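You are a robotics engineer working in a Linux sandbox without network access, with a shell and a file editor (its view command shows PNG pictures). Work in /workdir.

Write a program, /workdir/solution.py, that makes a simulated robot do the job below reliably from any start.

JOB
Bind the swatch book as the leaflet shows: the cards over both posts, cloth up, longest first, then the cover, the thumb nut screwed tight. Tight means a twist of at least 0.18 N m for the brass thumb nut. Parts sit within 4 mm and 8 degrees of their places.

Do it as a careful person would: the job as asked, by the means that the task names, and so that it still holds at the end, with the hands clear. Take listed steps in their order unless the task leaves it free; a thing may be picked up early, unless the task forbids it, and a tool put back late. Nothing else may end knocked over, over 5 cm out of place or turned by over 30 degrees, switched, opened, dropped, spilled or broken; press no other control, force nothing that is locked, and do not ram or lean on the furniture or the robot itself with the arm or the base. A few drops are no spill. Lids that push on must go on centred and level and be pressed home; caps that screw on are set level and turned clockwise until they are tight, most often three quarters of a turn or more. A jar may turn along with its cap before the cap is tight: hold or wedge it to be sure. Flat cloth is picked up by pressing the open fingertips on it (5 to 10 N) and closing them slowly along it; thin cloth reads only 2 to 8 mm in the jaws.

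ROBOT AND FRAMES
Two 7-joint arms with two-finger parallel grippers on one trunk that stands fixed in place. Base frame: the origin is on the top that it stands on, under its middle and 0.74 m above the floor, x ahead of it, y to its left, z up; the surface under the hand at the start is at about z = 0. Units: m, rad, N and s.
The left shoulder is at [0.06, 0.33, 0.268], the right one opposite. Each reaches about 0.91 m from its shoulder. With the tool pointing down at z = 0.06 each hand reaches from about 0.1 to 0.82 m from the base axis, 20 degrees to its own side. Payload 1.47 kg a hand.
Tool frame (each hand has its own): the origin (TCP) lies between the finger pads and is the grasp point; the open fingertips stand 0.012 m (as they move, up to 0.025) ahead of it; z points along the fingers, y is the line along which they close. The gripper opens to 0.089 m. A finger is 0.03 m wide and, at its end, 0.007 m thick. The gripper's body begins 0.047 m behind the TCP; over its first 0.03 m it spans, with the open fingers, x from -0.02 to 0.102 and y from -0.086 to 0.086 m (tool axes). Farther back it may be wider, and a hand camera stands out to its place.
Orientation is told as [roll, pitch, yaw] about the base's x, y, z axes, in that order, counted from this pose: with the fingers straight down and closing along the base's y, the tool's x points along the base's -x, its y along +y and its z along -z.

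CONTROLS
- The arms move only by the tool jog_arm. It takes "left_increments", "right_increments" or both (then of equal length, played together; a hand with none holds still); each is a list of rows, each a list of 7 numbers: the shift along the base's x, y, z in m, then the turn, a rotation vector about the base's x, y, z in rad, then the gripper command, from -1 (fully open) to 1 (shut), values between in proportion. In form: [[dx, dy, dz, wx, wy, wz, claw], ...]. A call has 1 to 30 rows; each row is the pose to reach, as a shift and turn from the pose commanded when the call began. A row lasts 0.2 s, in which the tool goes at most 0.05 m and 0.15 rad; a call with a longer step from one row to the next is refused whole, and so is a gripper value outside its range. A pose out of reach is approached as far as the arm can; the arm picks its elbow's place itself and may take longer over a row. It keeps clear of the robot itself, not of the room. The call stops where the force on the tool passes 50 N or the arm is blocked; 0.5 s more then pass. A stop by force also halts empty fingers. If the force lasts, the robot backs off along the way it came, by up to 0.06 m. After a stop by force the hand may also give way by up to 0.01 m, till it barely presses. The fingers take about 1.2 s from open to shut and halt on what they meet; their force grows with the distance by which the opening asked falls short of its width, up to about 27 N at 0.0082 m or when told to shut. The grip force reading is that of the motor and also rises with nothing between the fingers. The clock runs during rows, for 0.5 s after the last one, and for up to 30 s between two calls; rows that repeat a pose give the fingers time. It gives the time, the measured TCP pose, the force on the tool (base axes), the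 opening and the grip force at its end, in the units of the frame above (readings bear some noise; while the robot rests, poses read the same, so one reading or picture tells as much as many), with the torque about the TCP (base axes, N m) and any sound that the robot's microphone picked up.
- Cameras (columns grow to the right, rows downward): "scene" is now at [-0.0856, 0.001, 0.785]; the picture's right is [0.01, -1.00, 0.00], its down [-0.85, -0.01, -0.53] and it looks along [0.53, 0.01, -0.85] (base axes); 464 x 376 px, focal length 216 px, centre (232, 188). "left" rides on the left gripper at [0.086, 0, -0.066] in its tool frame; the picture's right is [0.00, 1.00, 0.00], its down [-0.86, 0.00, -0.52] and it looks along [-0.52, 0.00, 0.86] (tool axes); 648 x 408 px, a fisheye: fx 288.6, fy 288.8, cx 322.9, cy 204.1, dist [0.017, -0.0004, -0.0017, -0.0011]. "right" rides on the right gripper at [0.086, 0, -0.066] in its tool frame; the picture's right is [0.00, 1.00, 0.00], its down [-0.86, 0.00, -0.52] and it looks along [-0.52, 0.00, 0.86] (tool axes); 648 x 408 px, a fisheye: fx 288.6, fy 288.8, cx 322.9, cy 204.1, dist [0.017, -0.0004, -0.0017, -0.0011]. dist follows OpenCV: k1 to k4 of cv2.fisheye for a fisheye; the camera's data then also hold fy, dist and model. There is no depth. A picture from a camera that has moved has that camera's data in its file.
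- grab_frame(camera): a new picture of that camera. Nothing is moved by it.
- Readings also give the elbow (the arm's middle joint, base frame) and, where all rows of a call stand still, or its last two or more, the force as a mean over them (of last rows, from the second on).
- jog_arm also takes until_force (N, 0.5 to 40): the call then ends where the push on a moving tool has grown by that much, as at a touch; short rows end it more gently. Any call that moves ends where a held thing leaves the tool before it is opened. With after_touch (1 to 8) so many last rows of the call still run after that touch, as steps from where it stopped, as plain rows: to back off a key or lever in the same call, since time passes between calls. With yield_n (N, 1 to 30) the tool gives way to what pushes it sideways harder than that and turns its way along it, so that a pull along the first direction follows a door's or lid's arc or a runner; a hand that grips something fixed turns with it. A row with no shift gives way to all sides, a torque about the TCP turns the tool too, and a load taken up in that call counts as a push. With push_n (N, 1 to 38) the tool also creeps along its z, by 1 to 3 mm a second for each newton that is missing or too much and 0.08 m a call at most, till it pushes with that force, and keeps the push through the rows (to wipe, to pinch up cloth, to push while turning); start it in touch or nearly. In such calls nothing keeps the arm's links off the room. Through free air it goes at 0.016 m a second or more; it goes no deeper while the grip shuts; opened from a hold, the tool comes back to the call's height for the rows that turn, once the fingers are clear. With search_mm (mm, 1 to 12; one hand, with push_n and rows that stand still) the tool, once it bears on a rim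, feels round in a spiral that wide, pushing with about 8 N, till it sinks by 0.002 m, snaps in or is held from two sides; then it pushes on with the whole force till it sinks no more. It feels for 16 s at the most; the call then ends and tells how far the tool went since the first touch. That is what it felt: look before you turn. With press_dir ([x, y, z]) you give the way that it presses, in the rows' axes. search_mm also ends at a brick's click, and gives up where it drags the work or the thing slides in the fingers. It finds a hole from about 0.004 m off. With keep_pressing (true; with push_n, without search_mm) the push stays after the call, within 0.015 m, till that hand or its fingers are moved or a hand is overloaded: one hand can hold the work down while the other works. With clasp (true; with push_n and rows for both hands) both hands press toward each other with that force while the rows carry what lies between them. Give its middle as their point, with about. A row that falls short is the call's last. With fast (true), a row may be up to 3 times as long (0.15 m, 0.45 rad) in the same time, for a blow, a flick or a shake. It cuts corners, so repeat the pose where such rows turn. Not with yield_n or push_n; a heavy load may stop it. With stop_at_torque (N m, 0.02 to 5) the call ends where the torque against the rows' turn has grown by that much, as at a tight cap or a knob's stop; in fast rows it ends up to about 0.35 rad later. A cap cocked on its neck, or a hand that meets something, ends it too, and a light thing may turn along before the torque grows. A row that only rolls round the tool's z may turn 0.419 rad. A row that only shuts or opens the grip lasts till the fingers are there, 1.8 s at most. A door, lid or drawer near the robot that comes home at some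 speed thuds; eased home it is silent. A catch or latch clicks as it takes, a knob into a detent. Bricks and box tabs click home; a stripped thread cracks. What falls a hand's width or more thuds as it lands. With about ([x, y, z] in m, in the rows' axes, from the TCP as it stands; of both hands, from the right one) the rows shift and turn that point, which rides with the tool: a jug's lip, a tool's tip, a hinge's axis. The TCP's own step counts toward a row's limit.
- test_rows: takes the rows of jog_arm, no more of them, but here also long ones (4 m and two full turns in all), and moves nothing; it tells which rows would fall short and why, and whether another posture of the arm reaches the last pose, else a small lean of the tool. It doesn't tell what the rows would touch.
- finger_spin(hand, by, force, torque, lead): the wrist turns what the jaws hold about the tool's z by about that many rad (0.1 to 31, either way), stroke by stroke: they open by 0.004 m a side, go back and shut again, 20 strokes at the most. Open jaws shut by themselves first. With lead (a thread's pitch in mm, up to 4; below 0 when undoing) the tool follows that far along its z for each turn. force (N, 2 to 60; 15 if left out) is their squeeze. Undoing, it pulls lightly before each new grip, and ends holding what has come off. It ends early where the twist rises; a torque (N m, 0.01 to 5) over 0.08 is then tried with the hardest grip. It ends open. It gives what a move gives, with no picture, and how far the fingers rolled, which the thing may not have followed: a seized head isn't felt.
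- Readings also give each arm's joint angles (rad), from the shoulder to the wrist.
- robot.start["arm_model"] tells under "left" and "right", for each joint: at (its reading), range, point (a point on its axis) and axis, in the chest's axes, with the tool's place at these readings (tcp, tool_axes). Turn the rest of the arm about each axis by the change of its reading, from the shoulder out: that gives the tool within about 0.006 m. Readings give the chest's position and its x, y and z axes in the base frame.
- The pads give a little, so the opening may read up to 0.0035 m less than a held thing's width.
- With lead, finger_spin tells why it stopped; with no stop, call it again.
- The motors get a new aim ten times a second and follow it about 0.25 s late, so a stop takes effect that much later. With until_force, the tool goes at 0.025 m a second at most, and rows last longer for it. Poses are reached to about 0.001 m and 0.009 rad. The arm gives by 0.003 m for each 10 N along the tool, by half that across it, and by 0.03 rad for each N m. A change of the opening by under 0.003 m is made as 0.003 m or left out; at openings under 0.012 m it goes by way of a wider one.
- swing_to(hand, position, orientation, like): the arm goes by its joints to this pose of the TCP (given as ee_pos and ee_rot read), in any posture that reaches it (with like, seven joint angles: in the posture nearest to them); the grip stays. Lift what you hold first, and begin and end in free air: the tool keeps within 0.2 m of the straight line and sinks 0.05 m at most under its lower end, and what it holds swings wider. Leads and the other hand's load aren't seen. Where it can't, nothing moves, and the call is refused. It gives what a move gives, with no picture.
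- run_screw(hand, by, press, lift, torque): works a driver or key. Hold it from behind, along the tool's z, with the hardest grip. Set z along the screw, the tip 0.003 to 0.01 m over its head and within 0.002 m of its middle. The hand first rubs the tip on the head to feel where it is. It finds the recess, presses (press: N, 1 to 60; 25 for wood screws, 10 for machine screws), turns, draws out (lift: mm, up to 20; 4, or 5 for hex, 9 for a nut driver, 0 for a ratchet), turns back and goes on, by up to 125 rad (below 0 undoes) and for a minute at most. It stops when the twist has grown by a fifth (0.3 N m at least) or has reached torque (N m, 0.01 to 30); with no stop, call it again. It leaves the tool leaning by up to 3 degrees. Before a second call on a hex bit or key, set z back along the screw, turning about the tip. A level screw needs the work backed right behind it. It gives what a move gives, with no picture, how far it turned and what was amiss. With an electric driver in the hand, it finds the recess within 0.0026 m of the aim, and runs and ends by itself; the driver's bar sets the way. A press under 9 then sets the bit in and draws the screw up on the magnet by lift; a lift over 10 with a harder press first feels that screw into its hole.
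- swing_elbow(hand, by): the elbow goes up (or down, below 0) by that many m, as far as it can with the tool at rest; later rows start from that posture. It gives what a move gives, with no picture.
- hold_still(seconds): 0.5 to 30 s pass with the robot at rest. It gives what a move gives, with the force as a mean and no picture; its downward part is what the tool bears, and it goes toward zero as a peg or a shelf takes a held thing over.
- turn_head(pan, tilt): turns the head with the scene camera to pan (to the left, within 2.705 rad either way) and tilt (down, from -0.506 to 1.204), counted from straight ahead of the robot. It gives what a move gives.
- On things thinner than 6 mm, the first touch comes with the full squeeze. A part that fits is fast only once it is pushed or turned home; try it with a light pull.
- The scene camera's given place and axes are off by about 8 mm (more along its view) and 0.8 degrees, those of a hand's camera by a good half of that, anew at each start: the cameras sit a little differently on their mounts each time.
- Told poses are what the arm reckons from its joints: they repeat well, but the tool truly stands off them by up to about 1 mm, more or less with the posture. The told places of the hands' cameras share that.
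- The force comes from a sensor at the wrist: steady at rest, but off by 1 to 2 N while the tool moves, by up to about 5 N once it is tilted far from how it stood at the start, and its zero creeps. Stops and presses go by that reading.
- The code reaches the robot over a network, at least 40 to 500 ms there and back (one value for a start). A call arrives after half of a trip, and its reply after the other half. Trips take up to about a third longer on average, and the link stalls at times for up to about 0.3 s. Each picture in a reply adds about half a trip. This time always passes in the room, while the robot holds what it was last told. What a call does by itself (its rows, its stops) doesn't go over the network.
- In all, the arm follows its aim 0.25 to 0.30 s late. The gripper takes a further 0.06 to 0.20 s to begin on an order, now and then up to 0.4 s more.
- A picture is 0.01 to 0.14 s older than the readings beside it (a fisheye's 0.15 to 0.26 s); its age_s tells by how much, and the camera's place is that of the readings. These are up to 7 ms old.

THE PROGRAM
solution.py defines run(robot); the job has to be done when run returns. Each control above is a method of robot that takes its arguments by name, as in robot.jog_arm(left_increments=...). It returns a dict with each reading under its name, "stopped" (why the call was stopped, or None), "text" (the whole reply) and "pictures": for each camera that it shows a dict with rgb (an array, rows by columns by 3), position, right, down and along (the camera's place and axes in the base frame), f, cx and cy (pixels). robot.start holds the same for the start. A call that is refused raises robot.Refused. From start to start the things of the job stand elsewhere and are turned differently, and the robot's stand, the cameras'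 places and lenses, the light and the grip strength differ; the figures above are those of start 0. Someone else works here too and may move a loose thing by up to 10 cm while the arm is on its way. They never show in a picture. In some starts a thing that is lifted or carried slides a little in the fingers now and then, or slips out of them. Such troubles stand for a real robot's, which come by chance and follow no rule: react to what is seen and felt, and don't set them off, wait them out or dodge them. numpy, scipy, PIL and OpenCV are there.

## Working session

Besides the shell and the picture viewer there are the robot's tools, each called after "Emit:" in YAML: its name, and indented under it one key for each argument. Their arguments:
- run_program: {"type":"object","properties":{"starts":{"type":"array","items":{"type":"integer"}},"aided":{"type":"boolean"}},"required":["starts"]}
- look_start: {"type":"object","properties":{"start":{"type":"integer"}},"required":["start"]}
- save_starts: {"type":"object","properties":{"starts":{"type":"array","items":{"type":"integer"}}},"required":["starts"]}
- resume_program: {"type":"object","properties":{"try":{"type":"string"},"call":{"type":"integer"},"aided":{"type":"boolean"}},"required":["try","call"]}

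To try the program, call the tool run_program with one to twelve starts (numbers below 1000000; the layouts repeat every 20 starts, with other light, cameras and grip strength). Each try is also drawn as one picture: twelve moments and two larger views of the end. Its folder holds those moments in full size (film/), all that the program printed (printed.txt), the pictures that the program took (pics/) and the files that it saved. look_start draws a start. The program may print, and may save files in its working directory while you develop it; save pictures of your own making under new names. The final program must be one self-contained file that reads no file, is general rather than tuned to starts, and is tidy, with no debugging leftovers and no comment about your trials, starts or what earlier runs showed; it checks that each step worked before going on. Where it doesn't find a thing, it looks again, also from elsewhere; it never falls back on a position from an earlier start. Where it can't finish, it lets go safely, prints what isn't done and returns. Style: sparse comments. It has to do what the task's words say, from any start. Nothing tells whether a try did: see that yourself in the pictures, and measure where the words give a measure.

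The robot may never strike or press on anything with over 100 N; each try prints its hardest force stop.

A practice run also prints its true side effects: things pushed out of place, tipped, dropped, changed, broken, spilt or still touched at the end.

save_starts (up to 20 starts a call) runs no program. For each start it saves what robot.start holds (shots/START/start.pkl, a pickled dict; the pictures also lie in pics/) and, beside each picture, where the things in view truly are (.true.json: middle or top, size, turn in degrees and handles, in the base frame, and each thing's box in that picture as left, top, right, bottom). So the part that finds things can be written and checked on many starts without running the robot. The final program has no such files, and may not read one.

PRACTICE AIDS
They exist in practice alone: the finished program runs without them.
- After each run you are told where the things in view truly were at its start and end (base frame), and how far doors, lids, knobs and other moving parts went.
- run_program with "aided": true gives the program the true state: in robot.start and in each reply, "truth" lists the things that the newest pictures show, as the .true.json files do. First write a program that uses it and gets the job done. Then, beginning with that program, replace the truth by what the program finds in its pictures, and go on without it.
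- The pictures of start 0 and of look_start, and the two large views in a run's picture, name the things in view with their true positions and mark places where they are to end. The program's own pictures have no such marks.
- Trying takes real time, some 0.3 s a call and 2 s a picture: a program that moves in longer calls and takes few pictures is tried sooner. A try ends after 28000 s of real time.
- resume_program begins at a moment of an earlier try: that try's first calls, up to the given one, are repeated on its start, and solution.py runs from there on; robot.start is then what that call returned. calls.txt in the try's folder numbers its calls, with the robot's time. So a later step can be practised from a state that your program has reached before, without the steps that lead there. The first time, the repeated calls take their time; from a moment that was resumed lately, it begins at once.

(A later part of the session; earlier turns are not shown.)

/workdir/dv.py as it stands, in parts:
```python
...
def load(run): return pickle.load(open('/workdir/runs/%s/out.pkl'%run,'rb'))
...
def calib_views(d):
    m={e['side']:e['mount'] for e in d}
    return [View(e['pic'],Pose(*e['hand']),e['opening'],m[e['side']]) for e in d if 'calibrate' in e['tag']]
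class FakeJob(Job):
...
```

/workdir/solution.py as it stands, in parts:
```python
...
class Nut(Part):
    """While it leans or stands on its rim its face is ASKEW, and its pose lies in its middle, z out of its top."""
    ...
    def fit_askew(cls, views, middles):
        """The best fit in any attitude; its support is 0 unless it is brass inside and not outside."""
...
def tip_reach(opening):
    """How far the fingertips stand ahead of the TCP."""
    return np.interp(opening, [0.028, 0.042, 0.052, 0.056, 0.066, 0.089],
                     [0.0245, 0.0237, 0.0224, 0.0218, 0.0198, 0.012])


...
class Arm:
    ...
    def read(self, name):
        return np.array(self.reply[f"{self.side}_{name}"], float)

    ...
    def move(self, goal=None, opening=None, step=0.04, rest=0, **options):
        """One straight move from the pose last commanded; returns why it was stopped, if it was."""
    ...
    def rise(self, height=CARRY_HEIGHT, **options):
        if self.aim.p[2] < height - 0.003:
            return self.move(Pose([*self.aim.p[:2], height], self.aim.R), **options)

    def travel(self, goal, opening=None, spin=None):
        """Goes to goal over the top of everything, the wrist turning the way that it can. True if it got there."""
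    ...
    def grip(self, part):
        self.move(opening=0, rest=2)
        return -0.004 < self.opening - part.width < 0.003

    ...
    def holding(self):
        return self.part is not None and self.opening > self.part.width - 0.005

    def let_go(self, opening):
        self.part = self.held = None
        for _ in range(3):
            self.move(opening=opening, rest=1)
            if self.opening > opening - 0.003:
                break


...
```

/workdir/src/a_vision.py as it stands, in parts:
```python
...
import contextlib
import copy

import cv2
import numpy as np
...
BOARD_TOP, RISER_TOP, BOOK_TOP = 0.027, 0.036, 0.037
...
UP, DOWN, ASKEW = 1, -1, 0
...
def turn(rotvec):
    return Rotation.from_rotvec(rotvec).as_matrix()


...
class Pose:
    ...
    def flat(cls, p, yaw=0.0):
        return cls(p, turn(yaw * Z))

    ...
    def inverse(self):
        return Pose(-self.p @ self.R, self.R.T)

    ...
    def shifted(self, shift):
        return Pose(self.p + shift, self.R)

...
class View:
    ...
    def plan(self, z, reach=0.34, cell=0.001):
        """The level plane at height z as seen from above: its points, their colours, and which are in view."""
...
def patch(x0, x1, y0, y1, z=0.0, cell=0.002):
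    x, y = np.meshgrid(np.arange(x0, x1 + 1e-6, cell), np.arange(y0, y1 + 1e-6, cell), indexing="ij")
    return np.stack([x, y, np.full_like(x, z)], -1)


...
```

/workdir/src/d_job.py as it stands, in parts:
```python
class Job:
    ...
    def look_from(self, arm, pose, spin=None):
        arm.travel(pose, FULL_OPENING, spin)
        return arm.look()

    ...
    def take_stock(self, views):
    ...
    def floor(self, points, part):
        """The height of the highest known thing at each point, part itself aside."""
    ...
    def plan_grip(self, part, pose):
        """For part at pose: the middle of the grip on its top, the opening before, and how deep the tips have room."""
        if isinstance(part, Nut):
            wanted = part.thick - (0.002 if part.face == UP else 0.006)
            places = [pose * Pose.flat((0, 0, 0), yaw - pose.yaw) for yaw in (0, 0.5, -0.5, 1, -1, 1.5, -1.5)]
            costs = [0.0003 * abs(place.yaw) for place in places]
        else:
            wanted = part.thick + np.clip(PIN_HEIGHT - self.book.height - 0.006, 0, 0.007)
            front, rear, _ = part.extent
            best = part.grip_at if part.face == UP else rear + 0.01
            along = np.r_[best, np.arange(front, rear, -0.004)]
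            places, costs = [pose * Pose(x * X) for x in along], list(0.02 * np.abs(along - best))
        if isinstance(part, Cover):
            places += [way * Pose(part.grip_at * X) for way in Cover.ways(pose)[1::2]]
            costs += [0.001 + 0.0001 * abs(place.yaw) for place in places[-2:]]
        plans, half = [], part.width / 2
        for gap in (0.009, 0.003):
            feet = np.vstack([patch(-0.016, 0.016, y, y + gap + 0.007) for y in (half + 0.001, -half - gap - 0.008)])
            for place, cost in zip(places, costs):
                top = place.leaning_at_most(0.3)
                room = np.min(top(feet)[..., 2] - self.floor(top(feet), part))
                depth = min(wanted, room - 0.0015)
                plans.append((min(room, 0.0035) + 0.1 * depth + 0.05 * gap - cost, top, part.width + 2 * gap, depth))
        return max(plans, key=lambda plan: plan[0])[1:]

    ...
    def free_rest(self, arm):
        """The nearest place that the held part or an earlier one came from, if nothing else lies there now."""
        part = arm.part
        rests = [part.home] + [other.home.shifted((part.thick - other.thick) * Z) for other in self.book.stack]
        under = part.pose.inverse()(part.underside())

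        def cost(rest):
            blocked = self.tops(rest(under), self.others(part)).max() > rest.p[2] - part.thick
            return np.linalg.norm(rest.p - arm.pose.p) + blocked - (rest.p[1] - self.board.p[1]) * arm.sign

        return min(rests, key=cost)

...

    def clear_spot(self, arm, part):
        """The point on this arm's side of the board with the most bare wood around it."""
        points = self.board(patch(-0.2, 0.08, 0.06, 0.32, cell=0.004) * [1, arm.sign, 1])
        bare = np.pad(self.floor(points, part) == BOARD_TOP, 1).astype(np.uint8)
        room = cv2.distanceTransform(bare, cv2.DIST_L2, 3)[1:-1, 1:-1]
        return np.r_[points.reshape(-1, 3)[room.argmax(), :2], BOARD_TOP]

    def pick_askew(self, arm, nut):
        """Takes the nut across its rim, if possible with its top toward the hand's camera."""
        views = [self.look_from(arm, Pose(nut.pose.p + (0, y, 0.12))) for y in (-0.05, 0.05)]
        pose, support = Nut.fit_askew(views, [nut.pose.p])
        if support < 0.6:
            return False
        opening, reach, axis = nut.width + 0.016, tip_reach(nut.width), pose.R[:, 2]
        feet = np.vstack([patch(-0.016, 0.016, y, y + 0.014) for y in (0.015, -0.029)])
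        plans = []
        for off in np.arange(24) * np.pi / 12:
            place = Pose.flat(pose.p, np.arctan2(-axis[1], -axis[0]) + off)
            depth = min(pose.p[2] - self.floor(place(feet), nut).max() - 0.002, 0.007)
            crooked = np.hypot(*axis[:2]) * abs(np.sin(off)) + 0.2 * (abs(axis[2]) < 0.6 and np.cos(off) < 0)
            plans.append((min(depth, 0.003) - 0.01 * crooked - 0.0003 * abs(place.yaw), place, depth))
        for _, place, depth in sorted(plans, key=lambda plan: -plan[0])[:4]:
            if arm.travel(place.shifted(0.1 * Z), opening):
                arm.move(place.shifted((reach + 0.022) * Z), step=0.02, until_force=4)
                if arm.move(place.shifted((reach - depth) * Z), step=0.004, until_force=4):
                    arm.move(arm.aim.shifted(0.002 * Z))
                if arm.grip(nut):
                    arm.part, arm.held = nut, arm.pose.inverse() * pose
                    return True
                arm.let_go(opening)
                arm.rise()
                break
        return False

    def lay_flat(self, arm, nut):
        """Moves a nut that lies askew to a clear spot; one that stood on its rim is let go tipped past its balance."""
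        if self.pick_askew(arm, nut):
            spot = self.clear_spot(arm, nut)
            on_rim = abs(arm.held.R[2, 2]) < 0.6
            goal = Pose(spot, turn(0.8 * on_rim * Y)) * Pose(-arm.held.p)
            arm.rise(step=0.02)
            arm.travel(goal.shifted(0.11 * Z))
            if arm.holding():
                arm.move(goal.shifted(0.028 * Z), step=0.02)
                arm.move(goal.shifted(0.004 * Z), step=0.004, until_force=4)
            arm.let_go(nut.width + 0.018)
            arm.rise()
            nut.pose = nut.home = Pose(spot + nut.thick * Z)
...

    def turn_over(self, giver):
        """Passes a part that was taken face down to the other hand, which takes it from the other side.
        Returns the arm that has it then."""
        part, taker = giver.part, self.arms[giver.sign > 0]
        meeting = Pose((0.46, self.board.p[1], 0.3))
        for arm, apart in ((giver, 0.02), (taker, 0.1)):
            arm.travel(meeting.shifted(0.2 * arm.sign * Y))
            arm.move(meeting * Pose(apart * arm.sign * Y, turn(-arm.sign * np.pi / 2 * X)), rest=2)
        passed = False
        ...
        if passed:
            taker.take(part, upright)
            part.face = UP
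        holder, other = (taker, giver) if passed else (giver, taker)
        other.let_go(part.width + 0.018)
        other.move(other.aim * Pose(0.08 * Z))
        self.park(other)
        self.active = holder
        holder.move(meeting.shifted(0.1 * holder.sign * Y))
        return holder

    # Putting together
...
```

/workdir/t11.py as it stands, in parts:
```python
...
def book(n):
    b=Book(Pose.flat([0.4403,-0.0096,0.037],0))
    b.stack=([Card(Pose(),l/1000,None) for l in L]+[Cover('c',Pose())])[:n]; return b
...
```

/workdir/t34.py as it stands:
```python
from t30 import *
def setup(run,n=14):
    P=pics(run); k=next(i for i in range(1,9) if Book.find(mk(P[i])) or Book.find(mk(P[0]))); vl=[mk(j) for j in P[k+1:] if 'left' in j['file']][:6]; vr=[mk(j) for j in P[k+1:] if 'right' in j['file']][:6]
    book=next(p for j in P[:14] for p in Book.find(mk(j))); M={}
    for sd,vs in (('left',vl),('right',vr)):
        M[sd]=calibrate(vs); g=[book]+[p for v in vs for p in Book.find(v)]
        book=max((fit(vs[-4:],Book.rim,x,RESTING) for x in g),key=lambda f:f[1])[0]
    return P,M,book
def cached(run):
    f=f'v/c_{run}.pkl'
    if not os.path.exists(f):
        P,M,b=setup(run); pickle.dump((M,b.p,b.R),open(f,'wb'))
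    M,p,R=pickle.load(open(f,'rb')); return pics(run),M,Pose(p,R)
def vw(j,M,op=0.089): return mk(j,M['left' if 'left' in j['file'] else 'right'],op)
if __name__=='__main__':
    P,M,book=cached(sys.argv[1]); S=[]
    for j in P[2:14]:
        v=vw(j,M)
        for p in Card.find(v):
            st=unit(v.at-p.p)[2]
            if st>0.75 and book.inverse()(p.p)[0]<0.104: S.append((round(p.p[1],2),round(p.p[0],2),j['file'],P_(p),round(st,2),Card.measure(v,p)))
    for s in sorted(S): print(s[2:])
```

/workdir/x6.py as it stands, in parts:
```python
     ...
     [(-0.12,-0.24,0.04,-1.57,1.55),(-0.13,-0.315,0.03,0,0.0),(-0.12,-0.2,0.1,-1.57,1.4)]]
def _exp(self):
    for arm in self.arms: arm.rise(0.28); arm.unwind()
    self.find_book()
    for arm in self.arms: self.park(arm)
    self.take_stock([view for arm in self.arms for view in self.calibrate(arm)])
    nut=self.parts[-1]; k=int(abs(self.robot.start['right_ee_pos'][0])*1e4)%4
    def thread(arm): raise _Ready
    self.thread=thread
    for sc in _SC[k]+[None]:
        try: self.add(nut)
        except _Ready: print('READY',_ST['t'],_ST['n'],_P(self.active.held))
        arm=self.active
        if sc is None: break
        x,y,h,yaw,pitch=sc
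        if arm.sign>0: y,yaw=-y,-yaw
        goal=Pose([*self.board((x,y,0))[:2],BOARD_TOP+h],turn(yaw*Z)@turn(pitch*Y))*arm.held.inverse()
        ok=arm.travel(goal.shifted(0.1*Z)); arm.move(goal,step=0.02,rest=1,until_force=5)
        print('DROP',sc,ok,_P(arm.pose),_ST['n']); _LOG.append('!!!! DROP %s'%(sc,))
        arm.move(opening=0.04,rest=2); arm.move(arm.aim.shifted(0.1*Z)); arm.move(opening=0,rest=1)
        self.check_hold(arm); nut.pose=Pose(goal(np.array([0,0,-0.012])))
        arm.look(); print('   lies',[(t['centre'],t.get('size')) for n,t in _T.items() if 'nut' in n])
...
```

```bash
cd /workdir && for r in 1 9; do grep -n -B14 -A6 'passed\|over 50\|50 N' runs/029_start$r/log.txt | grep -v ' pic ' | cut -c1-260 | head -40; echo =====; done; sed -n '/DROP (-0.13/,$p' runs/029_start5/log.txt | grep -v ' pic ' | grep -v 'look_at_book\|search_views' | cut -c1-215 | head -60
```

```text
566-318 642.2 turn_over<add<_exp l [460.9  90.  299.3] rot[-1.578, 0.002, 0.002] F[0.4, -3.4, 1.9] T[0.29, 0.0, -0.08] op88.9 [] 
568-319 ## check_hold -> True [  1.06  -0.2  -15.79]|[-0.14  0.16  0.  ] (best 0.93 of 1)
569-320 643.8 turn_over<add<_exp l [461.7  50.3 300.4] rot[-1.576, 0.0, -0.003] F[0.4, -3.3, 2.0] T[0.31, 0.0, -0.07] op46.0 [] 
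570-321 646.1 turn_over<add<_exp l [462.   20.6 299.7] rot[-1.576, 0.0, -0.003] F[0.5, -3.4, 1.9] T[0.29, 0.0, -0.1] op46.0 ['until_force'] 
571-322 648.0 grip<turn_over<add l [461.9  20.7 299.6] rot[-1.576, 0.0, -0.003] F[0.5, -3.6, 1.9] T[0.19, 0.03, -0.1] op26.8 [] 
572-323 649.5 let_go<turn_over<add r [459.4 -30.1 299.7] rot[1.567, -0.002, -0.007] F[2.2, 0.1, 1.5] T[-0.22, 0.01, 0.33] op46.4 [] 
573-324 650.6 turn_over<add<_exp r [ 459.4 -110.1  300.1] rot[1.569, -0.002, -0.009] F[2.0, -0.2, 1.7] T[-0.26, 0.0, 0.31] op46.4 [] 
574-325 654.1 travel<park<turn_over r [ 349.7 -390.3  240.3] rot[0.003, -0.007, -0.002] F[0.7, 0.1, 0.3] T[-0.02, 0.11, 0.0] op88.9 [] 
575-326 657.2 turn_over<add<_exp l [461.3  90.8 299.3] rot[-0.003, -0.002, 0.002] F[0.2, -0.3, 0.3] T[0.05, 0.03, -0.01] op26.8 [] 
576-326 ## turn_over ->   (best 0.93 of 1)
578-327 ## check_hold -> True [  0.13  -0.54 -24.66]|[0.01 0.17 0.  ] (best 0.88 of 31)
579-328 662.4 travel<put_back<add l [ 336.5 -262.2  299.3] rot[-0.003, -0.003, 0.0] F[0.1, -0.2, 0.0] T[0.04, 0.03, 0.0] op26.8 [] 
580:329 664.6 put_back<add<_exp l [ 339.4 -270.2  216.4] rot[-0.152, -0.038, -0.018] F[-0.2, 0.6, 0.2] T[-0.03, 0.01, 0.0] op26.8 [] stopped in row 8 (right hand): the force on the tool passed its limit  / stops so far: 1, the hardest at 56 N / stopped in row 
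581-330 665.9 put_back<add<_exp l [ 339.3 -270.1  212.4] rot[-0.143, -0.031, -0.018] F[-0.4, 0.7, 0.3] T[0.01, -0.02, -0.01] op26.8 ['until_force'] stopped in row 3 (left hand): the force on the tool changed by as much / stops so far: 1, the hardest at 56 N / 
582-331 667.4 let_go<put_back<add l [ 339.5 -269.8  212.5] rot[-0.138, -0.033, -0.011] F[-1.3, 2.2, 0.5] T[-0.06, -0.07, -0.05] op40.0 []  / heard: thud / stops so far: 1, the hardest at 56 N
583-331 ## put_back -> None  (best 0.00 of 0)
584-332 671.9 travel<park<use l [350.4 369.9 240. ] rot[0.0, 0.0, -0.005] F[0.2, -0.1, -0.2] T[0.01, 0.03, -0.01] op88.9 []  / stops so far: 1, the hardest at 56 N
585-333 674.0 travel<approach<pick r [ 331.9 -270.2  117.9] rot[-0.087, 0.023, -0.016] F[0.6, 0.1, 0.4] T[-0.02, 0.09, -0.01] op45.5 []  / stops so far: 1, the hardest at 56 N
=====
207-137 273.8 turn_over<add<_exp l [460.   88.3 299.9] rot[-1.567, 0.009, 0.002] F[0.6, 0.0, 0.6] T[0.09, 0.03, -0.1] op88.8 [] 
209-138 ## check_hold -> True [  0.28  -0.37 -15.73]|[ 0.03  0.11 -0.  ] (best 0.98 of 1)
210-139 275.4 turn_over<add<_exp l [461.4  48.4 299.4] rot[-1.567, 0.009, -0.002] F[0.7, 0.1, 0.5] T[0.07, 0.03, -0.11] op45.6 [] 
211-140 277.6 turn_over<add<_exp l [461.4  18.5 299.4] rot[-1.567, 0.009, -0.002] F[0.6, 0.0, 0.4] T[0.06, 0.03, -0.1] op45.6 ['until_force'] 
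212-141 279.4 grip<turn_over<add l [461.2  18.6 299.5] rot[-1.567, 0.009, -0.002] F[0.8, 0.4, 1.3] T[0.1, 0.03, -0.11] op28.1 [] 
213-142 280.8 let_go<turn_over<add r [460.2 -31.8 300.2] rot[1.571, 0.004, -0.002] F[-0.3, 0.3, 0.3] T[-0.03, 0.01, -0.03] op46.1 [] 
214-143 282.6 turn_over<add<_exp r [ 461.1 -110.8  299.8] rot[1.571, 0.004, -0.002] F[-0.5, 0.4, 0.2] T[-0.02, 0.0, -0.07] op46.1 [] 
215-144 286.0 travel<park<turn_over r [ 350.  -390.9  239.9] rot[0.0, -0.004, -0.002] F[-0.2, 0.3, 0.3] T[-0.05, -0.02, 0.01] op88.8 [] 
216-145 289.1 turn_over<add<_exp l [460.   88.8 299.5] rot[0.0, -0.001, 0.005] F[0.1, 0.0, 0.1] T[-0.01, 0.03, 0.0] op28.1 [] 
217-145 ## turn_over ->   (best 0.98 of 1)
219-146 ## check_hold -> True [ -1.24  -0.02 -22.18]|[-0.2   0.22  0.01] (best 0.94 of 1)
220-147 293.5 travel<put_back<add l [ 336.2 -263.   299.8] rot[0.002, -0.009, 0.005] F[0.4, 0.0, 0.3] T[0.0, 0.08, 0.0] op28.1 [] 
221:148 295.5 put_back<add<_exp l [ 340.1 -268.   226.5] rot[-0.078, -0.035, 0.002] F[0.1, 3.2, 0.8] T[-0.2, 0.03, 0.05] op28.1 [] stopped in row 8 (right hand): the force on the tool passed its limit stops so far: 1, the hardest at 50 N / stopped in row 8 (ri
222:149 296.6 put_back<add<_exp l [ 340.6 -268.2  224.4] rot[-0.082, -0.039, 0.0] F[0.0, 2.4, 0.8] T[-0.2, 0.05, 0.0] op28.1 ['until_force'] stopped in row 3 (left hand): the force on the tool changed by as muchstops so far: 1, the hardest at 50 N / stopped in
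223:150 298.0 let_go<put_back<add l [ 340.7 -268.2  225.1] rot[-0.077, -0.038, 0.0] F[-0.1, 2.2, 0.8] T[-0.16, 0.02, -0.01] op39.6 [] stops so far: 1, the hardest at 50 N
224-150 ## put_back -> None  (best 0.00 of 0)
225:151 302.2 travel<park<use l [350.7 369.4 239.6] rot[0.002, 0.005, -0.002] F[0.3, -0.1, 0.1] T[0.01, 0.07, 0.01] op88.8 [] stops so far: 1, the hardest at 50 N
226:152 304.4 travel<approach<pick r [ 334.2 -270.4  124.6] rot[-0.073, 0.022, -0.024] F[-0.3, 0.1, -0.1] T[-0.01, -0.04, 0.0] op46.3 [] stops so far: 1, the hardest at 50 N
228-153 ## spot -> True the thumb nut face 1 [ 338.88 -266.18   42.  ]|[0. 0. 0.] (best 0.98 of 14)
229:154 306.4 approach<pick<add r [ 338.7 -266.1   86.3] rot[0.003, 0.002, -0.002] F[-0.4, 0.0, 0.1] T[0.0, -0.06, 0.01] op46.3 [] stops so far: 1, the hardest at 50 N
231-155 ## spot -> True the thumb nut face 1 [ 278.79 -261.15   42.  ]|[0. 0. 0.] (best 0.91 of 15)
232-155 ## pick -> False  (best 0.91 of 15)
233:156 308.3 rise<travel<approach r [ 339.4 -266.   139.3] rot[0.003, 0.0, -0.004] F[-0.2, 0.1, 0.2] T[-0.02, -0.03, 0.02] op46.3 [] stops so far: 1, the hardest at 50 N
234:157 310.5 travel<approach<pick r [ 278.4 -261.9  140.3] rot[0.003, 0.002, -0.004] F[0.2, 0.1, -0.1] T[-0.01, 0.03, 0.01] op46.3 [] stops so far: 1, the hardest at 50 N
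236-158 ## spot -> True the thumb nut face 1 [ 279.81 -261.54   39.21]|[ 0.  0. -0.] (best 1.00 of 4)
237-158 ## spot -> False the 140 mm card face 1 [ 488.1  -191.83   38.36]|[-0.   -0.   -0.47] (best 0.99 of 10)
238-158 ## spot -> True the cover face 1 [ 293.18 -190.02   41.12]|[-0.    0.   -0.09] (best 1.00 of 2)
239:159 313.1 approach<pick<add r [ 279.2 -261.8   83.9] rot[0.003, 0.002, -0.002] F[-0.1, 0.3, 0.3] T[-0.05, 0.0, 0.01] op46.3 [] stops so far: 1, the hardest at 50 N
241-160 ## spot -> True the thumb nut face 1 [ 279.62 -261.03   40.27]|[ 0. -0. -0.] (best 0.95 of 5)
242:161 314.4 pick<add<_exp r [ 279.6 -261.6   74.9] rot[0.003, 0.002, -0.004] F[-0.2, 0.0, 0.2] T[-0.01, -0.02, 0.0] op46.3 ['until_force'] stops so far: 1, the hardest at 50 N
243:162 316.2 pick<add<_exp r [ 279.4 -261.7   52.9] rot[0.003, 0.002, -0.004] F[-0.2, 0.2, -0.1] T[-0.04, -0.02, 0.01] op46.3 ['until_force'] stops so far: 1, the hardest at 50 N
244:163 318.0 grip<pick<add r [ 279.5 -261.7   52.9] rot[0.003, 0.002, -0.004] F[0.0, 0.1, 0.2] T[-0.01, 0.0, 0.01] op27.6 [] stops so far: 1, the hardest at 50 N
246-164 ## check_hold -> True [  0.21  -0.27 -12.24]|[-0.19  0.01 -0.  ] (best 0.93 of 1)
247-164 ## pick -> True  (best 0.93 of 1)
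248:165 320.2 rise<lift<add r [ 279.1 -261.6  139.9] rot[0.003, 0.002, -0.004] F[-0.3, -0.1, -0.6] T[0.03, -0.03, 0.0] op27.6 [] stops so far: 1, the hardest at 50 N
250-166 ## check_hold -> True [  0.46  -0.32 -12.5 ]|[-0.2  -0.17 -0.  ] (best 0.97 of 1)
251:167 321.6 travel<park<finish l [350.9 369.2 239.7] rot[0.002, 0.005, -0.002] F[0.4, -0.1, 0.1] T[0.02, 0.07, 0.01] op88.8 [] stops so far: 1, the hardest at 50 N
252:168 323.0 travel<put_back<finish r [ 335.  -262.6  139.5] rot[0.003, 0.002, -0.004] F[-0.4, -0.1, -0.6] T[0.02, -0.06, 0.0] op27.6 [] stops so far: 1, the hardest at 50 N
253:169 324.4 put_back<finish<run r [ 334.7 -262.9   69.2] rot[0.003, 0.003, -0.004] F[-0.6, 0.1, -0.6] T[-0.02, -0.08, 0.0] op27.6 [] stops so far: 1, the hardest at 50 N
254:170 326.0 put_back<finish<run r [ 334.8 -262.9   52.7] rot[0.003, 0.002, -0.004] F[-0.4, -0.3, 0.3] T[0.0, -0.05, 0.0] op27.6 ['until_force'] stops so far: 1, the hardest at 50 N
=====
!!!! DROP (-0.13, -0.315, 0.03, 0, 0.0)
65 186.8 _exp<run<run r [ 309.  -324.9   70. ] rot[-0.002, 0.0, 0.0] F[-0.3, 0.1, -0.1] T[-0.01, -0.04, 0.02] op39.2 [] ]
66 188.4 _exp<run<run r [ 309.3 -324.9  169.6] rot[0.0, -0.001, 0.0] F[-0.7, 0.1, -0.4] T[-0.02, -0.11, 0.01] op39.2 [] ]
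67 190.5 _exp<run<run r [ 309.6 -324.8  170.5] rot[-0.002, 0.0, 0.0] F[-0.5, 0.0, -0.5] T[0.0, -0.08, 0.01] op0.0 [] ]
68 192.5 let_go<check_hold<_exp r [ 309.6 -324.8  170.5] rot[0.0, 0.0, 0.0] F[-0.6, 0.4, -0.4] T[-0.06, -0.1, 0.01] op46.4 [] ]
68 ## check_hold -> False None (best 0.00 of 0)
70 194.9 travel<approach<pick r [ 309.3 -325.   140.7] rot[-0.002, 0.0, 0.0] F[-0.6, 0.2, 0.2] T[-0.04, -0.1, 0.01] op46.4 [] ]
71 ## spot -> False the thumb nut face 1 [ 309.99 -324.58   57.89]|[0. 0. 0.] (best 0.24 of 4)
71 ## fit_askew 1 views [ 400.87 -484.58   76.48] axis [ 0.58  0.8  -0.13] sup 0.00
71 ## fit_askew 1 views [ 311.43 -334.03    8.9 ] axis [ 0.02 -1.    0.02] sup 0.92
71 ## pick -> False  (best 0.97 of 108)
72 199.1 travel<pick_askew<lay_flat r [ 311.4 -384.7  128.8] rot[-0.002, 0.002, 0.0] F[-0.4, 0.1, -0.2] T[-0.02, -0.06, 0.02] op88.8 [] ]
74 201.8 travel<pick_askew<lay_flat r [ 311.  -283.8  128.5] rot[-0.002, 0.002, 0.0] F[-0.5, 0.0, -0.4] T[0.0, -0.07, 0.01] op88.8 [] ]
75 ## fit_askew 2 views [ 310.83 -333.29   10.41] axis [ 0.17 -0.99  0.01] sup 0.55
75 ## pick_askew -> False  (best 0.55 of 30)
75 ## lay_flat -> None  (best 0.55 of 30)
76 204.3 rise<travel<approach r [ 311.5 -284.1  140.4] rot[-0.002, 0.002, 0.0] F[-0.4, -0.1, -0.2] T[0.02, -0.06, 0.01] op88.8 [] ]
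77 206.2 travel<approach<pick r [ 310.7 -334.1  139.9] rot[0.0, 0.002, 0.0] F[-0.4, 0.1, 0.0] T[-0.02, -0.06, 0.01] op46.0 [] ]
78 ## spot -> False the thumb nut face 1 [ 311.43 -334.03    8.9 ]|[0. 0. 0.] (best 0.37 of 4)
78 ## fit_askew 1 views [ 396.57 -484.53   75.81] axis [-0.06  0.62 -0.78] sup 0.00
78 ## fit_askew 1 views [ 311.88 -333.42    7.55] axis [ 0.03 -1.   -0.02] sup 1.00
78 ## pick -> False  (best 1.00 of 108)
79 210.8 travel<pick_askew<lay_flat r [ 311.9 -383.8  127.3] rot[0.002, 0.003, 0.001] F[-0.4, 0.3, -0.3] T[-0.04, -0.06, 0.02] op88.8 [] ]
81 213.6 travel<pick_askew<lay_flat r [ 311.1 -283.3  128.1] rot[0.002, 0.003, 0.001] F[-0.4, -0.2, -0.2] T[0.02, -0.07, 0.01] op88.8 [] ]
82 ## fit_askew 2 views [ 311.83 -333.33    9.  ] axis [-0.13 -0.99 -0.05] sup 0.60
83 217.9 travel<pick_askew<lay_flat r [ 311.5 -318.8  115. ] rot[0.0, -0.002, 1.045] F[-0.2, 0.1, -0.4] T[-0.01, -0.02, 0.01] op43.6 [] ]
84 222.0 travel<pick_askew<lay_flat r [ 311.2 -323.5  112.7] rot[-0.004, 0.005, -0.915] F[-0.2, 0.0, -0.4] T[0.0, -0.03, 0.01] op43.6 [] ]
85 226.0 travel<pick_askew<lay_flat r [ 311.7 -327.9  111.4] rot[0.002, 0.002, -2.878] F[-0.4, 0.2, -0.1] T[-0.04, -0.06, 0.01] op43.6 [] ]
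86 230.4 travel<pick_askew<lay_flat r [ 312.3 -333.4  108.5] rot[0.0, 0.005, 1.447] F[-0.5, 0.1, -0.4] T[-0.02, -0.07, 0.01] op43.6 [] ]
87 233.6 pick_askew<lay_flat<add r [ 312.1 -333.3   55.6] rot[0.002, 0.005, 1.447] F[-0.6, 0.1, -0.1] T[-0.02, -0.08, 0.02] op43.6 ['until_force'] ]
88 234.9 pick_askew<lay_flat<add r [ 312.1 -333.1   53.3] rot[0.0, 0.005, 1.447] F[-0.2, 0.2, -0.4] T[-0.04, -0.03, 0.02] op43.6 ['until_force'] ]
89 237.1 grip<pick_askew<lay_flat r [ 312.1 -333.    53.4] rot[0.0, 0.005, 1.447] F[-0.2, 0.2, -0.3] T[-0.03, -0.03, 0.02] op0.0 [] ]
90 239.5 let_go<pick_askew<lay_flat r [ 312.1 -332.9   53.3] rot[0.0, 0.005, 1.447] F[-0.3, 0.3, -0.3] T[-0.05, -0.05, 0.02] op44.4 [] ]
91 241.1 rise<pick_askew<lay_flat r [ 311.8 -333.8  140.2] rot[-0.003, 0.005, 1.447] F[0.0, -0.1, 0.0] T[0.01, 0.0, 0.02] op44.4 [] ]
91 ## pick_askew -> False  (best 0.60 of 30)
91 ## lay_flat -> None  (best 0.60 of 30)
92 245.8 travel<approach<pick r [ 311.8 -333.3  140.5] rot[-0.002, 0.005, -2.416] F[-0.3, 0.1, -0.4] T[-0.02, -0.04, 0.01] op44.4 [] ]
93 250.9 travel<approach<pick r [ 311.8 -332.8  139.6] rot[0.0, 0.007, 0.0] F[-0.3, -0.1, -0.4] T[0.0, -0.03, 0.01] op44.4 [] ]
94 ## spot -> False the thumb nut face 1 [ 311.88 -333.42    7.55]|[0. 0. 0.] (best 0.42 of 4)
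94 ## fit_askew 1 views [ 312.44 -333.17    6.84] axis [ 0.03 -1.   -0.01] sup 0.97
94 ## fit_askew 1 views [ 398.27 -486.85   77.97] axis [-0.41 -0.91  0.04] sup 0.00
94 ## pick -> False  (best 0.97 of 108)
95 255.4 travel<pick_askew<lay_flat r [ 312.5 -382.7  126.6] rot[-0.004, 0.007, 0.0] F[-0.4, 0.2, -0.3] T[-0.03, -0.05, 0.01] op88.4 [] ]
97 258.1 travel<pick_askew<lay_flat r [ 312.4 -282.8  126.3] rot[-0.002, 0.007, 0.002] F[-0.4, -0.1, -0.3] T[0.01, -0.06, 0.01] op88.4 [] ]
98 ## fit_askew 2 views [ 310.35 -333.66   11.47] axis [ 0.06 -1.    0.01] sup 0.81
99 264.0 travel<pick_askew<lay_flat r [ 311.1 -307.8  118.6] rot[0.0, 0.005, -2.325] F[-0.2, 0.1, -0.2] T[-0.02, -0.02, 0.02] op44.4 [] ]
100 268.8 travel<pick_askew<lay_flat r [ 310.2 -333.3  111.3] rot[0.002, 0.005, 1.628] F[-0.3, 0.1, 0.0] T[-0.02, -0.05, 0.01] op44.4 [] ]
101 271.9 pick_askew<lay_flat<add r [ 310.2 -333.4   57.9] rot[0.004, 0.005, 1.63] F[-0.3, 0.2, -0.3] T[-0.03, -0.04, 0.01] op44.4 ['until_force'] ]
102 273.3 pick_askew<lay_flat<add r [ 310.6 -333.5   53.3] rot[0.002, 0.005, 1.63] F[-0.3, 0.0, -0.2] T[0.0, -0.05, 0.02] op44.4 ['until_force'] ]
103 275.6 grip<pick_askew<lay_flat r [ 310.6 -333.5   53.4] rot[0.002, 0.005, 1.63] F[-0.3, 0.0, 0.0] T[0.0, -0.04, 0.02] op0.0 [] ]
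104 277.8 let_go<pick_askew<lay_flat r [ 310.6 -333.5   53.4] rot[0.002, 0.005, 1.63] F[-0.2, -0.1, 0.1] T[0.01, -0.02, 0.02] op43.6 [] ]
105 279.4 rise<pick_askew<lay_flat r [ 310.  -332.8  139.5] rot[-0.002, 0.005, 1.629] F[-0.2, -0.2, -0.3] T[0.03, -0.03, 0.01] op43.6 [] ]
105 ## pick_askew -> False  (best 0.81 of 30)
105 ## lay_flat -> None  (best 0.81 of 30)
106 283.8 travel<approach<pick r [ 311.2 -333.   139.5] rot[-0.002, 0.007, -2.323] F[-0.7, 0.1, 0.0] T[-0.02, -0.1, 0.01] op46.8 [] ]
107 288.6 travel<approach<pick r [ 312.5 -332.4  139.6] rot[0.004, 0.005, 0.0] F[-0.1, -0.1, -0.4] T[0.0, -0.01, 0.01] op46.8 [] ]
108 ## spot -> False the thumb nut face 1 [ 312.44 -333.17    6.84]|[0. 0. 0.] (best 0.43 of 4)
108 ## fit_askew 1 views [ 396.63 -485.14   79.04] axis [ 0.68 -0.67  0.3 ] sup 0.00
108 ## fit_askew 1 views [ 312.9  -333.5     5.62] axis [ 0.02 -1.   -0.02] sup 1.00
108 ## pick -> False  (best 1.00 of 108)
```

```bash
cd /workdir && python3 - <<'E'
s=open('src/d_job.py').read()
def rep(a,b):
    global s
    assert s.count(a)==1,(s.count(a),a); s=s.replace(a,b)
rep('''            wanted = part.thick - (0.002 if part.face == UP else 0.006)
            places = [pose * Pose.flat((0, 0, 0), yaw - pose.yaw) for yaw in (0, 0.5, -0.5, 1, -1, 1.5, -1.5)]
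            costs = [0.0003 * abs(place.yaw) for place in places]
''','''            wanted = part.thick - (0.002 if part.face == UP else 0.008)
            places = [pose * Pose.flat((0, 0, 0), yaw - pose.yaw) * Pose(x * X)
                      for x in (0, -0.006, 0.006) for yaw in (0, 0.5, -0.5, 1, -1, 1.5, -1.5)]
            costs = [0.0003 * abs(place.yaw) + 0.2 * np.linalg.norm(place.p - pose.p) for place in places]
''')
rep('''        """The nearest place that the held part or an earlier one came from, if nothing else lies there now."""
        part = arm.part
''','''        """The nearest free place that the held part or an earlier one came from; for the nut, bare board."""
        part = arm.part
        if isinstance(part, Nut):
            points = self.board(patch(-0.2, 0.08, 0.06, 0.32, cell=0.004) * [1, arm.sign, 1])
            bare = np.pad(self.floor(points, part) == BOARD_TOP, 1).astype(np.uint8)
            room = cv2.distanceTransform(bare, cv2.DIST_L2, 3)[1:-1, 1:-1]
            return Pose([*points.reshape(-1, 3)[room.argmax(), :2], BOARD_TOP + part.thick])
''')
a=s.index('    def clear_spot'); b=s.index('    def turn_over')
s=s[:a]+'''    def pick_askew(self, arm, nut):
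        """Takes the nut across its rim, if possible with its top toward the hand's camera."""
        views = [self.look_from(arm, Pose(nut.pose.p + (0, y, 0.12))) for y in (-0.05, 0.05)]
        pose, support = Nut.fit_askew(views, [nut.pose.p])
        pose = pose if support > 0.7 else nut.pose
        opening, reach, axis = nut.width + 0.016, tip_reach(nut.width), pose.R[:, 2]
        feet = np.vstack([patch(-0.016, 0.016, y, y + 0.014) for y in (0.015, -0.029)])
        plans = []
        for off, x in itertools.product(np.arange(24) * np.pi / 12, (0, -0.004, 0.004, -0.008, 0.008)):
            place = Pose.flat(pose.p, np.arctan2(-axis[1], -axis[0]) + off) * Pose(x * X)
            depth = min(pose.p[2] - self.floor(place(feet), nut).max() - 0.002, 0.007)
            crooked = np.hypot(*axis[:2]) * abs(np.sin(off)) + 0.2 * (abs(axis[2]) < 0.6 and np.cos(off) < 0)
            plans.append((min(depth, 0.003) - 0.01 * crooked - 0.0003 * abs(place.yaw) - 0.2 * abs(x), place, depth))
        for _, place, depth in sorted(plans, key=lambda plan: -plan[0])[:8]:
            if arm.travel(place.shifted(0.1 * Z), opening):
                arm.move(place.shifted((reach + 0.025) * Z), step=0.02, until_force=4)
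                if arm.move(place.shifted((reach - max(depth, 0.004)) * Z), step=0.004, until_force=4):
                    arm.move(arm.aim.shifted(0.002 * Z))
                if arm.grip(nut):
                    arm.part, arm.held = nut, arm.pose.inverse() * pose
                    return True
                arm.let_go(opening)
                arm.rise()
                break
        return False

    def lay_flat(self, arm, nut):
        """Moves a nut that lies askew to bare board; one that stood on its rim is let go tipped past its balance."""
        if self.pick_askew(arm, nut):
            nut.pose, on_rim = self.free_rest(arm), abs(arm.held.R[2, 2]) < 0.6
            goal = Pose(nut.pose.p, turn(0.8 * on_rim * Y)) * Pose(-arm.held.p)
            arm.rise(step=0.02)
            arm.travel(goal.shifted(0.1 * Z))
            if arm.holding():
                arm.move(goal.shifted(0.015 * Z), step=0.02)
                arm.move(goal.shifted(-0.016 * Z), step=0.004, until_force=4)
            arm.let_go(nut.width + 0.018)
            arm.rise()
        nut.pose, nut.face = Pose(nut.pose.p), UP

'''+s[b:]
rep('''        holder.move(meeting.shifted(0.1 * holder.sign * Y))
''','''        holder.move(meeting.shifted(0.1 * holder.sign * Y))
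        holder.move(holder.aim.shifted(-0.13 * Z))
''')
open('src/d_job.py','w').write(s)
s=open('src/a_vision.py').read()
s=s.replace("import copy\n","import copy\nimport itertools\n")
open('src/a_vision.py','w').write(s)
E
python3 - <<'E'
s=open('/workdir/x6.py').read()
a=s.index('_SC='); b=s.index('def _exp')
s=s[:a]+'''_SC=[[(-0.14,-0.25,0.035,-2.0,1.5),(0.078,0.0,0.06,0,0.3)],
     [(-0.12,-0.22,0.12,-1.57,1.0),(0.12,-0.1,0.0,0,0.0)],
     [(-0.14,-0.25,0.035,-2.0,1.5),(-0.1,-0.328,-0.005,0,0.0)],
     [(-0.13,-0.315,0.03,0,0.0),(-0.12,-0.24,0.035,-0.3,1.5)]]
'''+s[b:]
open('/workdir/x6.py','w').write(s)
E
./build.sh; awk 'length>120' solution.py; cat > t45.py <<'E'
from t34 import *
d=load('029_start1'); J=FakeJob(d); J.take_stock(calib_views(d)); nut=J.parts[-1]
print([p.name for p in J.parts])
class A: part=nut
for st in ([],J.parts[:-1]):
    J.book.stack=st
    for p in st: p.pose=J.book.pose
    for sg in (1,-1):
        A.sign=sg; print(P_(J.free_rest(A)))
t=time.time(); top,o,dp=J.plan_grip(nut,nut.pose); print(P_(nut.pose),P_(top),o,dp,time.time()-t)
E
python3 t45.py; ./build.sh dev x6.py
```

```text
['the 150 mm card', 'the 139 mm card', 'the 131 mm card', 'the 117 mm card', 'the 106 mm card', 'the 95 mm card', 'the 85 mm card', 'the 73 mm card', 'the 66 mm card', 'the cover', 'the thumb nut']
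[348. 218.  42.]|[0. 0. 0.]
[ 336. -262.   42.]|[0. 0. 0.]
[352. 222.  42.]|[0. 0. 0.]
[ 336. -254.   42.]|[0. 0. 0.]
[ 360.35 -274.97   42.  ]|[0. 0. 0.] [ 360.35 -274.97   42.  ]|[0. 0. 0.] 0.046 0.013 0.12168169021606445
```

Emit:
run_program:
  starts: [1,9,3,5]
  aided: true

```text
start 1: the program ran to its end; ended at 475 s after 210 calls; force stops 0; side effects: none; picture: runs/030_start1/film.png
truly, at the start (base frame, m): green swatch card middle [0.332, 0.085, 0.038], turned -90.0 degrees; orange swatch card middle [0.434, -0.19, 0.038], turned -90.0 degrees; cream swatch card middle [0.439, 0.255, 0.038], turned -90.0 degrees; blue swatch card middle [0.315, 0.17, 0.038], turned -90.0 degrees; yellow swatch card middle [0.45, -0.105, 0.038], turned -90.0 degrees; purple swatch card middle [0.455, 0.17, 0.038], turned -90.0 degrees; teal swatch card middle [0.299, -0.105, 0.038], turned -90.0 degrees; red swatch card middle [0.293, 0.255, 0.038], turned -90.0 degrees; pink swatch card middle [0.472, 0.085, 0.038], turned -90.0 degrees; black book cover middle [0.282, -0.19, 0.04], turned -90.0 degrees; brass thumb nut middle [0.36, -0.275, 0.035], turned -90.0 degrees; swatch book back middle [0.38, -0.01, 0.061], turned -90.0 degrees; swatch work board middle [0.38, -0.01, 0.018], turned -90.0 degrees; swatch book leaflet middle [0.643, -0.017, 0.133], turned -92.0 degrees; teal t-shirt middle [0.527, 0.504, 0.036], its own corners (two of the hem, then the upper outer ends) [[0.519, 0.522, 0.025], [0.513, 0.502, 0.005], [0.588, 0.485, 0.005], [0.423, 0.48, 0.012]], the middle of its top edge [0.524, 0.442, 0.005], 19% lying open; sample basket middle [0.52, 0.5, 0.03], turned -90.0 degrees
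truly, at the end (base frame, m): 
READY 125.3 43 [  1.18  -0.09 -12.77]|[ 0.13 -0.07 -0.  ]
DROP (-0.14, -0.25, 0.035, -2.0, 1.5) True [ 294.2 -271.5   64. ]|[ 83.01  53.84 -89.42] 45
   lies [([0.304, -0.235, 0.035], [0.028, 0.028, 0.015])]
READY 198.2 76 [ -0.63  -0.05 -11.3 ]|[-0.24  0.11 -0.  ]
DROP (0.078, 0.0, 0.06, 0, 0.3) True [522.4 -10.5  97.1]|[ 0.16 17.07 -0.3 ] 78
   lies [([0.538, -0.01, 0.015], [0.028, 0.028, 0.015])]
Stopped: the thumb nut would not go on. Not done: the 151 mm card, the 139 mm card, the 127 mm card, the 117 mm card, the 106 mm card, the 95 mm card, the 85 mm card, the 73 mm card, the 66 mm card, the cover, the thumb nut.

start 9: the program ran to its end; ended at 345 s after 175 calls; force stops 0; side effects: none; picture: runs/030_start9/film.png
truly, at the start (base frame, m): green swatch card middle [0.332, 0.085, 0.038], turned -90.0 degrees; orange swatch card middle [0.434, -0.19, 0.038], turned -90.0 degrees; cream swatch card middle [0.439, 0.255, 0.038], turned -90.0 degrees; blue swatch card middle [0.315, 0.17, 0.038], turned -90.0 degrees; yellow swatch card middle [0.45, -0.105, 0.038], turned -90.0 degrees; purple swatch card middle [0.455, 0.17, 0.038], turned -90.0 degrees; teal swatch card middle [0.299, -0.105, 0.038], turned -90.0 degrees; red swatch card middle [0.293, 0.255, 0.038], turned -90.0 degrees; pink swatch card middle [0.472, 0.085, 0.038], turned -90.0 degrees; black book cover middle [0.282, -0.19, 0.04], turned -90.0 degrees; brass thumb nut middle [0.36, -0.275, 0.035], turned -90.0 degrees; swatch book back middle [0.38, -0.01, 0.061], turned -90.0 degrees; swatch work board middle [0.38, -0.01, 0.018], turned -90.0 degrees; swatch book leaflet middle [0.641, -0.009, 0.133], turned -89.0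 degrees
truly, at the end (base frame, m): green swatch card middle [0.332, 0.085, 0.038], turned -90.0 degrees; orange swatch card middle [0.434, -0.19, 0.038], turned -90.0 degrees; cream swatch card middle [0.44, 0.256, 0.038], turned -91.0 degrees; blue swatch card middle [0.315, 0.163, 0.038], turned -100.0 degrees; yellow swatch card middle [0.45, -0.105, 0.038], turned -90.0 degrees; purple swatch card middle [0.455, 0.17, 0.038], turned -90.0 degrees; teal swatch card middle [0.299, -0.105, 0.038], turned -90.0 degrees; red swatch card middle [0.293, 0.251, 0.038], turned -89.0 degrees; pink swatch card middle [0.472, 0.085, 0.038], turned -90.0 degrees; black book cover middle [0.282, -0.19, 0.04], turned -90.0 degrees; brass thumb nut middle [0.353, 0.213, 0.035], turned 136.0 degrees; teal t-shirt middle [0.527, 0.504, 0.036], its own corners (two of the hem, then the upper outer ends) [[0.519, 0.522, 0.025], [0.513, 0.502, 0.005], [0.588, 0.485, 0.005], [0.423, 0.48, 0.012]], the middle of its top edge [0.524, 0.442, 0.005], 19% lying open; sample basket middle [0.52, 0.5, 0.03], turned -90.0 degrees; checked neckerchief middle [0.542, -0.518, 0.021], its own corners [[0.514, -0.556, 0.001], [0.441, -0.469, 0.004], [0.515, -0.456, 0.025], [0.67, -0.607, 0.001]], 26% lying open; swatch book back middle [0.38, -0.01, 0.061], turned -90.0 degrees; swatch work board middle [0.38, -0.01, 0.018], turned -90.0 degrees
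READY 120.6 43 [  0.61  -0.41 -12.85]|[ 0.23 -0.17 -0.  ]
DROP (-0.12, -0.22, 0.12, -1.57, 1.0) True [ 319.3 -241.6  154.4]|[ 44.8   44.79 -81.77] 45
   lies [([0.319, -0.252, 0.035], [0.028, 0.028, 0.015])]
READY 206.6 96 [ -0.07  -0.12 -16.5 ]|[ 0.01 -0.56 -0.  ]
DROP (0.12, -0.1, 0.0, 0, 0.0) True [560.7  87.7  85.2]|[-0.06  0.52 -0.11] 98
   lies [([0.527, 0.091, 0.015], [0.028, 0.028, 0.015])]
READY 334.2 168 [  0.64  -0.17 -16.41]|[ 0.03 -0.35 -0.  ]

start 3: the program ran to its end; ended at 600 s after 223 calls; force stops 0; side effects: none; picture: runs/030_start3/film.png
truly, at the start (base frame, m): green swatch card middle [0.332, 0.085, 0.038], turned -90.0 degrees; orange swatch card middle [0.434, -0.19, 0.038], turned -90.0 degrees; cream swatch card middle [0.439, 0.255, 0.038], turned -90.0 degrees; blue swatch card middle [0.315, 0.17, 0.038], turned -90.0 degrees; yellow swatch card middle [0.45, -0.105, 0.038], turned -90.0 degrees; purple swatch card middle [0.455, 0.17, 0.038], turned -90.0 degrees; teal swatch card middle [0.299, -0.105, 0.038], turned -90.0 degrees; red swatch card middle [0.293, 0.255, 0.038], turned -90.0 degrees; pink swatch card middle [0.472, 0.085, 0.038], turned -90.0 degrees; black book cover middle [0.282, -0.19, 0.04], turned -90.0 degrees; brass thumb nut middle [0.36, -0.275, 0.035], turned -90.0 degrees; swatch book back middle [0.38, -0.01, 0.061], turned -90.0 degrees; swatch work board middle [0.38, -0.01, 0.018], turned -90.0 degrees; swatch book leaflet middle [0.639, -0.035, 0.133], turned -93.0 degrees; checked neckerchief middle [0.542, -0.518, 0.021], its own corners [[0.514, -0.556, 0.001], [0.441, -0.469, 0.004], [0.515, -0.456, 0.025], [0.67, -0.607, 0.001]], 26% lying open
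truly, at the end (base frame, m): green swatch card middle [0.332, 0.085, 0.038], turned -90.0 degrees; orange swatch card middle [0.434, -0.19, 0.038], turned -90.0 degrees; cream swatch card middle [0.439, 0.255, 0.038], turned -90.0 degrees; blue swatch card middle [0.315, 0.17, 0.038], turned -90.0 degrees; yellow swatch card middle [0.45, -0.105, 0.038], turned -90.0 degrees; purple swatch card middle [0.455, 0.17, 0.038], turned -90.0 degrees; teal swatch card middle [0.299, -0.105, 0.038], turned -90.0 degrees; red swatch card middle [0.293, 0.255, 0.038], turned -90.0 degrees; pink swatch card middle [0.472, 0.085, 0.038], turned -90.0 degrees; black book cover middle [0.282, -0.19, 0.04], turned -90.0 degrees; brass thumb nut middle [0.339, -0.337, 0.008], turned -180.0 degrees; teal t-shirt middle [0.527, 0.504, 0.036], its own corners (two of the hem, then the upper outer ends) [[0.519, 0.522, 0.025], [0.513, 0.502, 0.005], [0.588, 0.485, 0.005], [0.423, 0.48, 0.012]], the middle of its top edge [0.524, 0.442, 0.005], 19% lying open; sample basket middle [0.52, 0.5, 0.03], turned -90.0 degrees; checked neckerchief middle [0.542, -0.518, 0.021], its own corners [[0.514, -0.556, 0.001], [0.441, -0.469, 0.004], [0.515, -0.456, 0.025], [0.67, -0.607, 0.001]], 26% lying open; swatch book back middle [0.38, -0.01, 0.061], turned -90.0 degrees; swatch work board middle [0.38, -0.01, 0.018], turned -90.0 degrees
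READY 159.6 67 [  0.72  -0.16 -13.17]|[-0.19 -0.12 -0.  ]
DROP (-0.14, -0.25, 0.035, -2.0, 1.5) True [ 295.2 -272.7   63.9]|[ 83.29  53.38 -89.4 ] 69
   lies [([0.316, -0.239, 0.035], [0.028, 0.028, 0.015])]
READY 195.0 86 [ -0.11  -0.22 -12.78]|[ 0.13 -0.21 -0.  ]
DROP (-0.1, -0.328, -0.005, 0, 0.0) True [ 340.8 -337.9   51.9]|[-0.11  0.11  0.  ] 88
   lies [([0.339, -0.337, 0.008], [0.028, 0.028, 0.015])]
Stopped: the thumb nut would not go on. Not done: the 151 mm card, the 140 mm card, the 132 mm card, the 117 mm card, the 106 mm card, the 96 mm card, the 85 mm card, the 74 mm card, the 66 mm card, the cover, the thumb nut.

start 5: the program ran to its end; ended at 286 s after 106 calls; force stops 0; side effects: none; picture: runs/030_start5/film.png
truly, at the start (base frame, m): green swatch card middle [0.332, 0.085, 0.038], turned -90.0 degrees; orange swatch card middle [0.434, -0.19, 0.038], turned -90.0 degrees; cream swatch card middle [0.439, 0.255, 0.038], turned -90.0 degrees; blue swatch card middle [0.315, 0.17, 0.038], turned -90.0 degrees; yellow swatch card middle [0.45, -0.105, 0.038], turned -90.0 degrees; purple swatch card middle [0.455, 0.17, 0.038], turned -90.0 degrees; teal swatch card middle [0.299, -0.105, 0.038], turned -90.0 degrees; red swatch card middle [0.293, 0.255, 0.038], turned -90.0 degrees; pink swatch card middle [0.472, 0.085, 0.038], turned -90.0 degrees; black book cover middle [0.282, -0.19, 0.04], turned -90.0 degrees; brass thumb nut middle [0.36, -0.275, 0.035], turned -90.0 degrees; swatch book back middle [0.38, -0.01, 0.061], turned -90.0 degrees; swatch work board middle [0.38, -0.01, 0.018], turned -90.0 degrees; swatch book leaflet middle [0.639, -0.005, 0.133], turned -88.0 degrees; checked neckerchief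 middle [0.542, -0.518, 0.021], its own corners [[0.514, -0.556, 0.001], [0.441, -0.469, 0.004], [0.515, -0.456, 0.025], [0.67, -0.607, 0.001]], 26% lying open
truly, at the end (base frame, m): green swatch card middle [0.332, 0.085, 0.038], turned -90.0 degrees; orange swatch card middle [0.434, -0.19, 0.038], turned -90.0 degrees; cream swatch card middle [0.439, 0.255, 0.038], turned -90.0 degrees; blue swatch card middle [0.315, 0.17, 0.038], turned -90.0 degrees; yellow swatch card middle [0.45, -0.105, 0.038], turned -90.0 degrees; purple swatch card middle [0.455, 0.17, 0.038], turned -90.0 degrees; teal swatch card middle [0.299, -0.105, 0.038], turned -90.0 degrees; red swatch card middle [0.293, 0.255, 0.038], turned -90.0 degrees; pink swatch card middle [0.472, 0.085, 0.038], turned -90.0 degrees; black book cover middle [0.28, -0.192, 0.04], turned -88.0 degrees; brass thumb nut middle [0.334, -0.263, 0.035], turned 145.0 degrees; teal t-shirt middle [0.527, 0.504, 0.036], its own corners (two of the hem, then the upper outer ends) [[0.519, 0.522, 0.025], [0.513, 0.502, 0.005], [0.588, 0.485, 0.005], [0.423, 0.48, 0.012]], the middle of its top edge [0.524, 0.442, 0.005], 19% lying open; sample basket middle [0.52, 0.5, 0.03], turned -90.0 degrees; checked neckerchief middle [0.542, -0.518, 0.021], its own corners [[0.514, -0.556, 0.001], [0.441, -0.469, 0.004], [0.515, -0.456, 0.025], [0.67, -0.607, 0.001]], 26% lying open; swatch book back middle [0.38, -0.01, 0.061], turned -90.0 degrees; swatch work board middle [0.38, -0.01, 0.018], turned -90.0 degrees
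READY 140.0 43 [  0.71   0.48 -12.96]|[ 0.16  0.12 -0.  ]
DROP (-0.13, -0.315, 0.03, 0, 0.0) True [ 309.1 -325.1   69.9]|[-0.11 -0.11 -0.  ] 45
   lies [([0.308, -0.332, 0.014], [0.028, 0.028, 0.015])]
READY 230.9 80 [  0.6    0.63 -12.77]|[-0.44  0.05  0.  ]
DROP (-0.12, -0.24, 0.035, -0.3, 1.5) True [ 332.5 -254.1   75.7]|[ 13.26  84.97 -14.32] 82
   lies [([0.296, -0.241, 0.035], [0.028, 0.028, 0.015])]
READY 271.4 99 [  1.02   0.61 -12.75]|[-0.33  0.1   0.  ]
```

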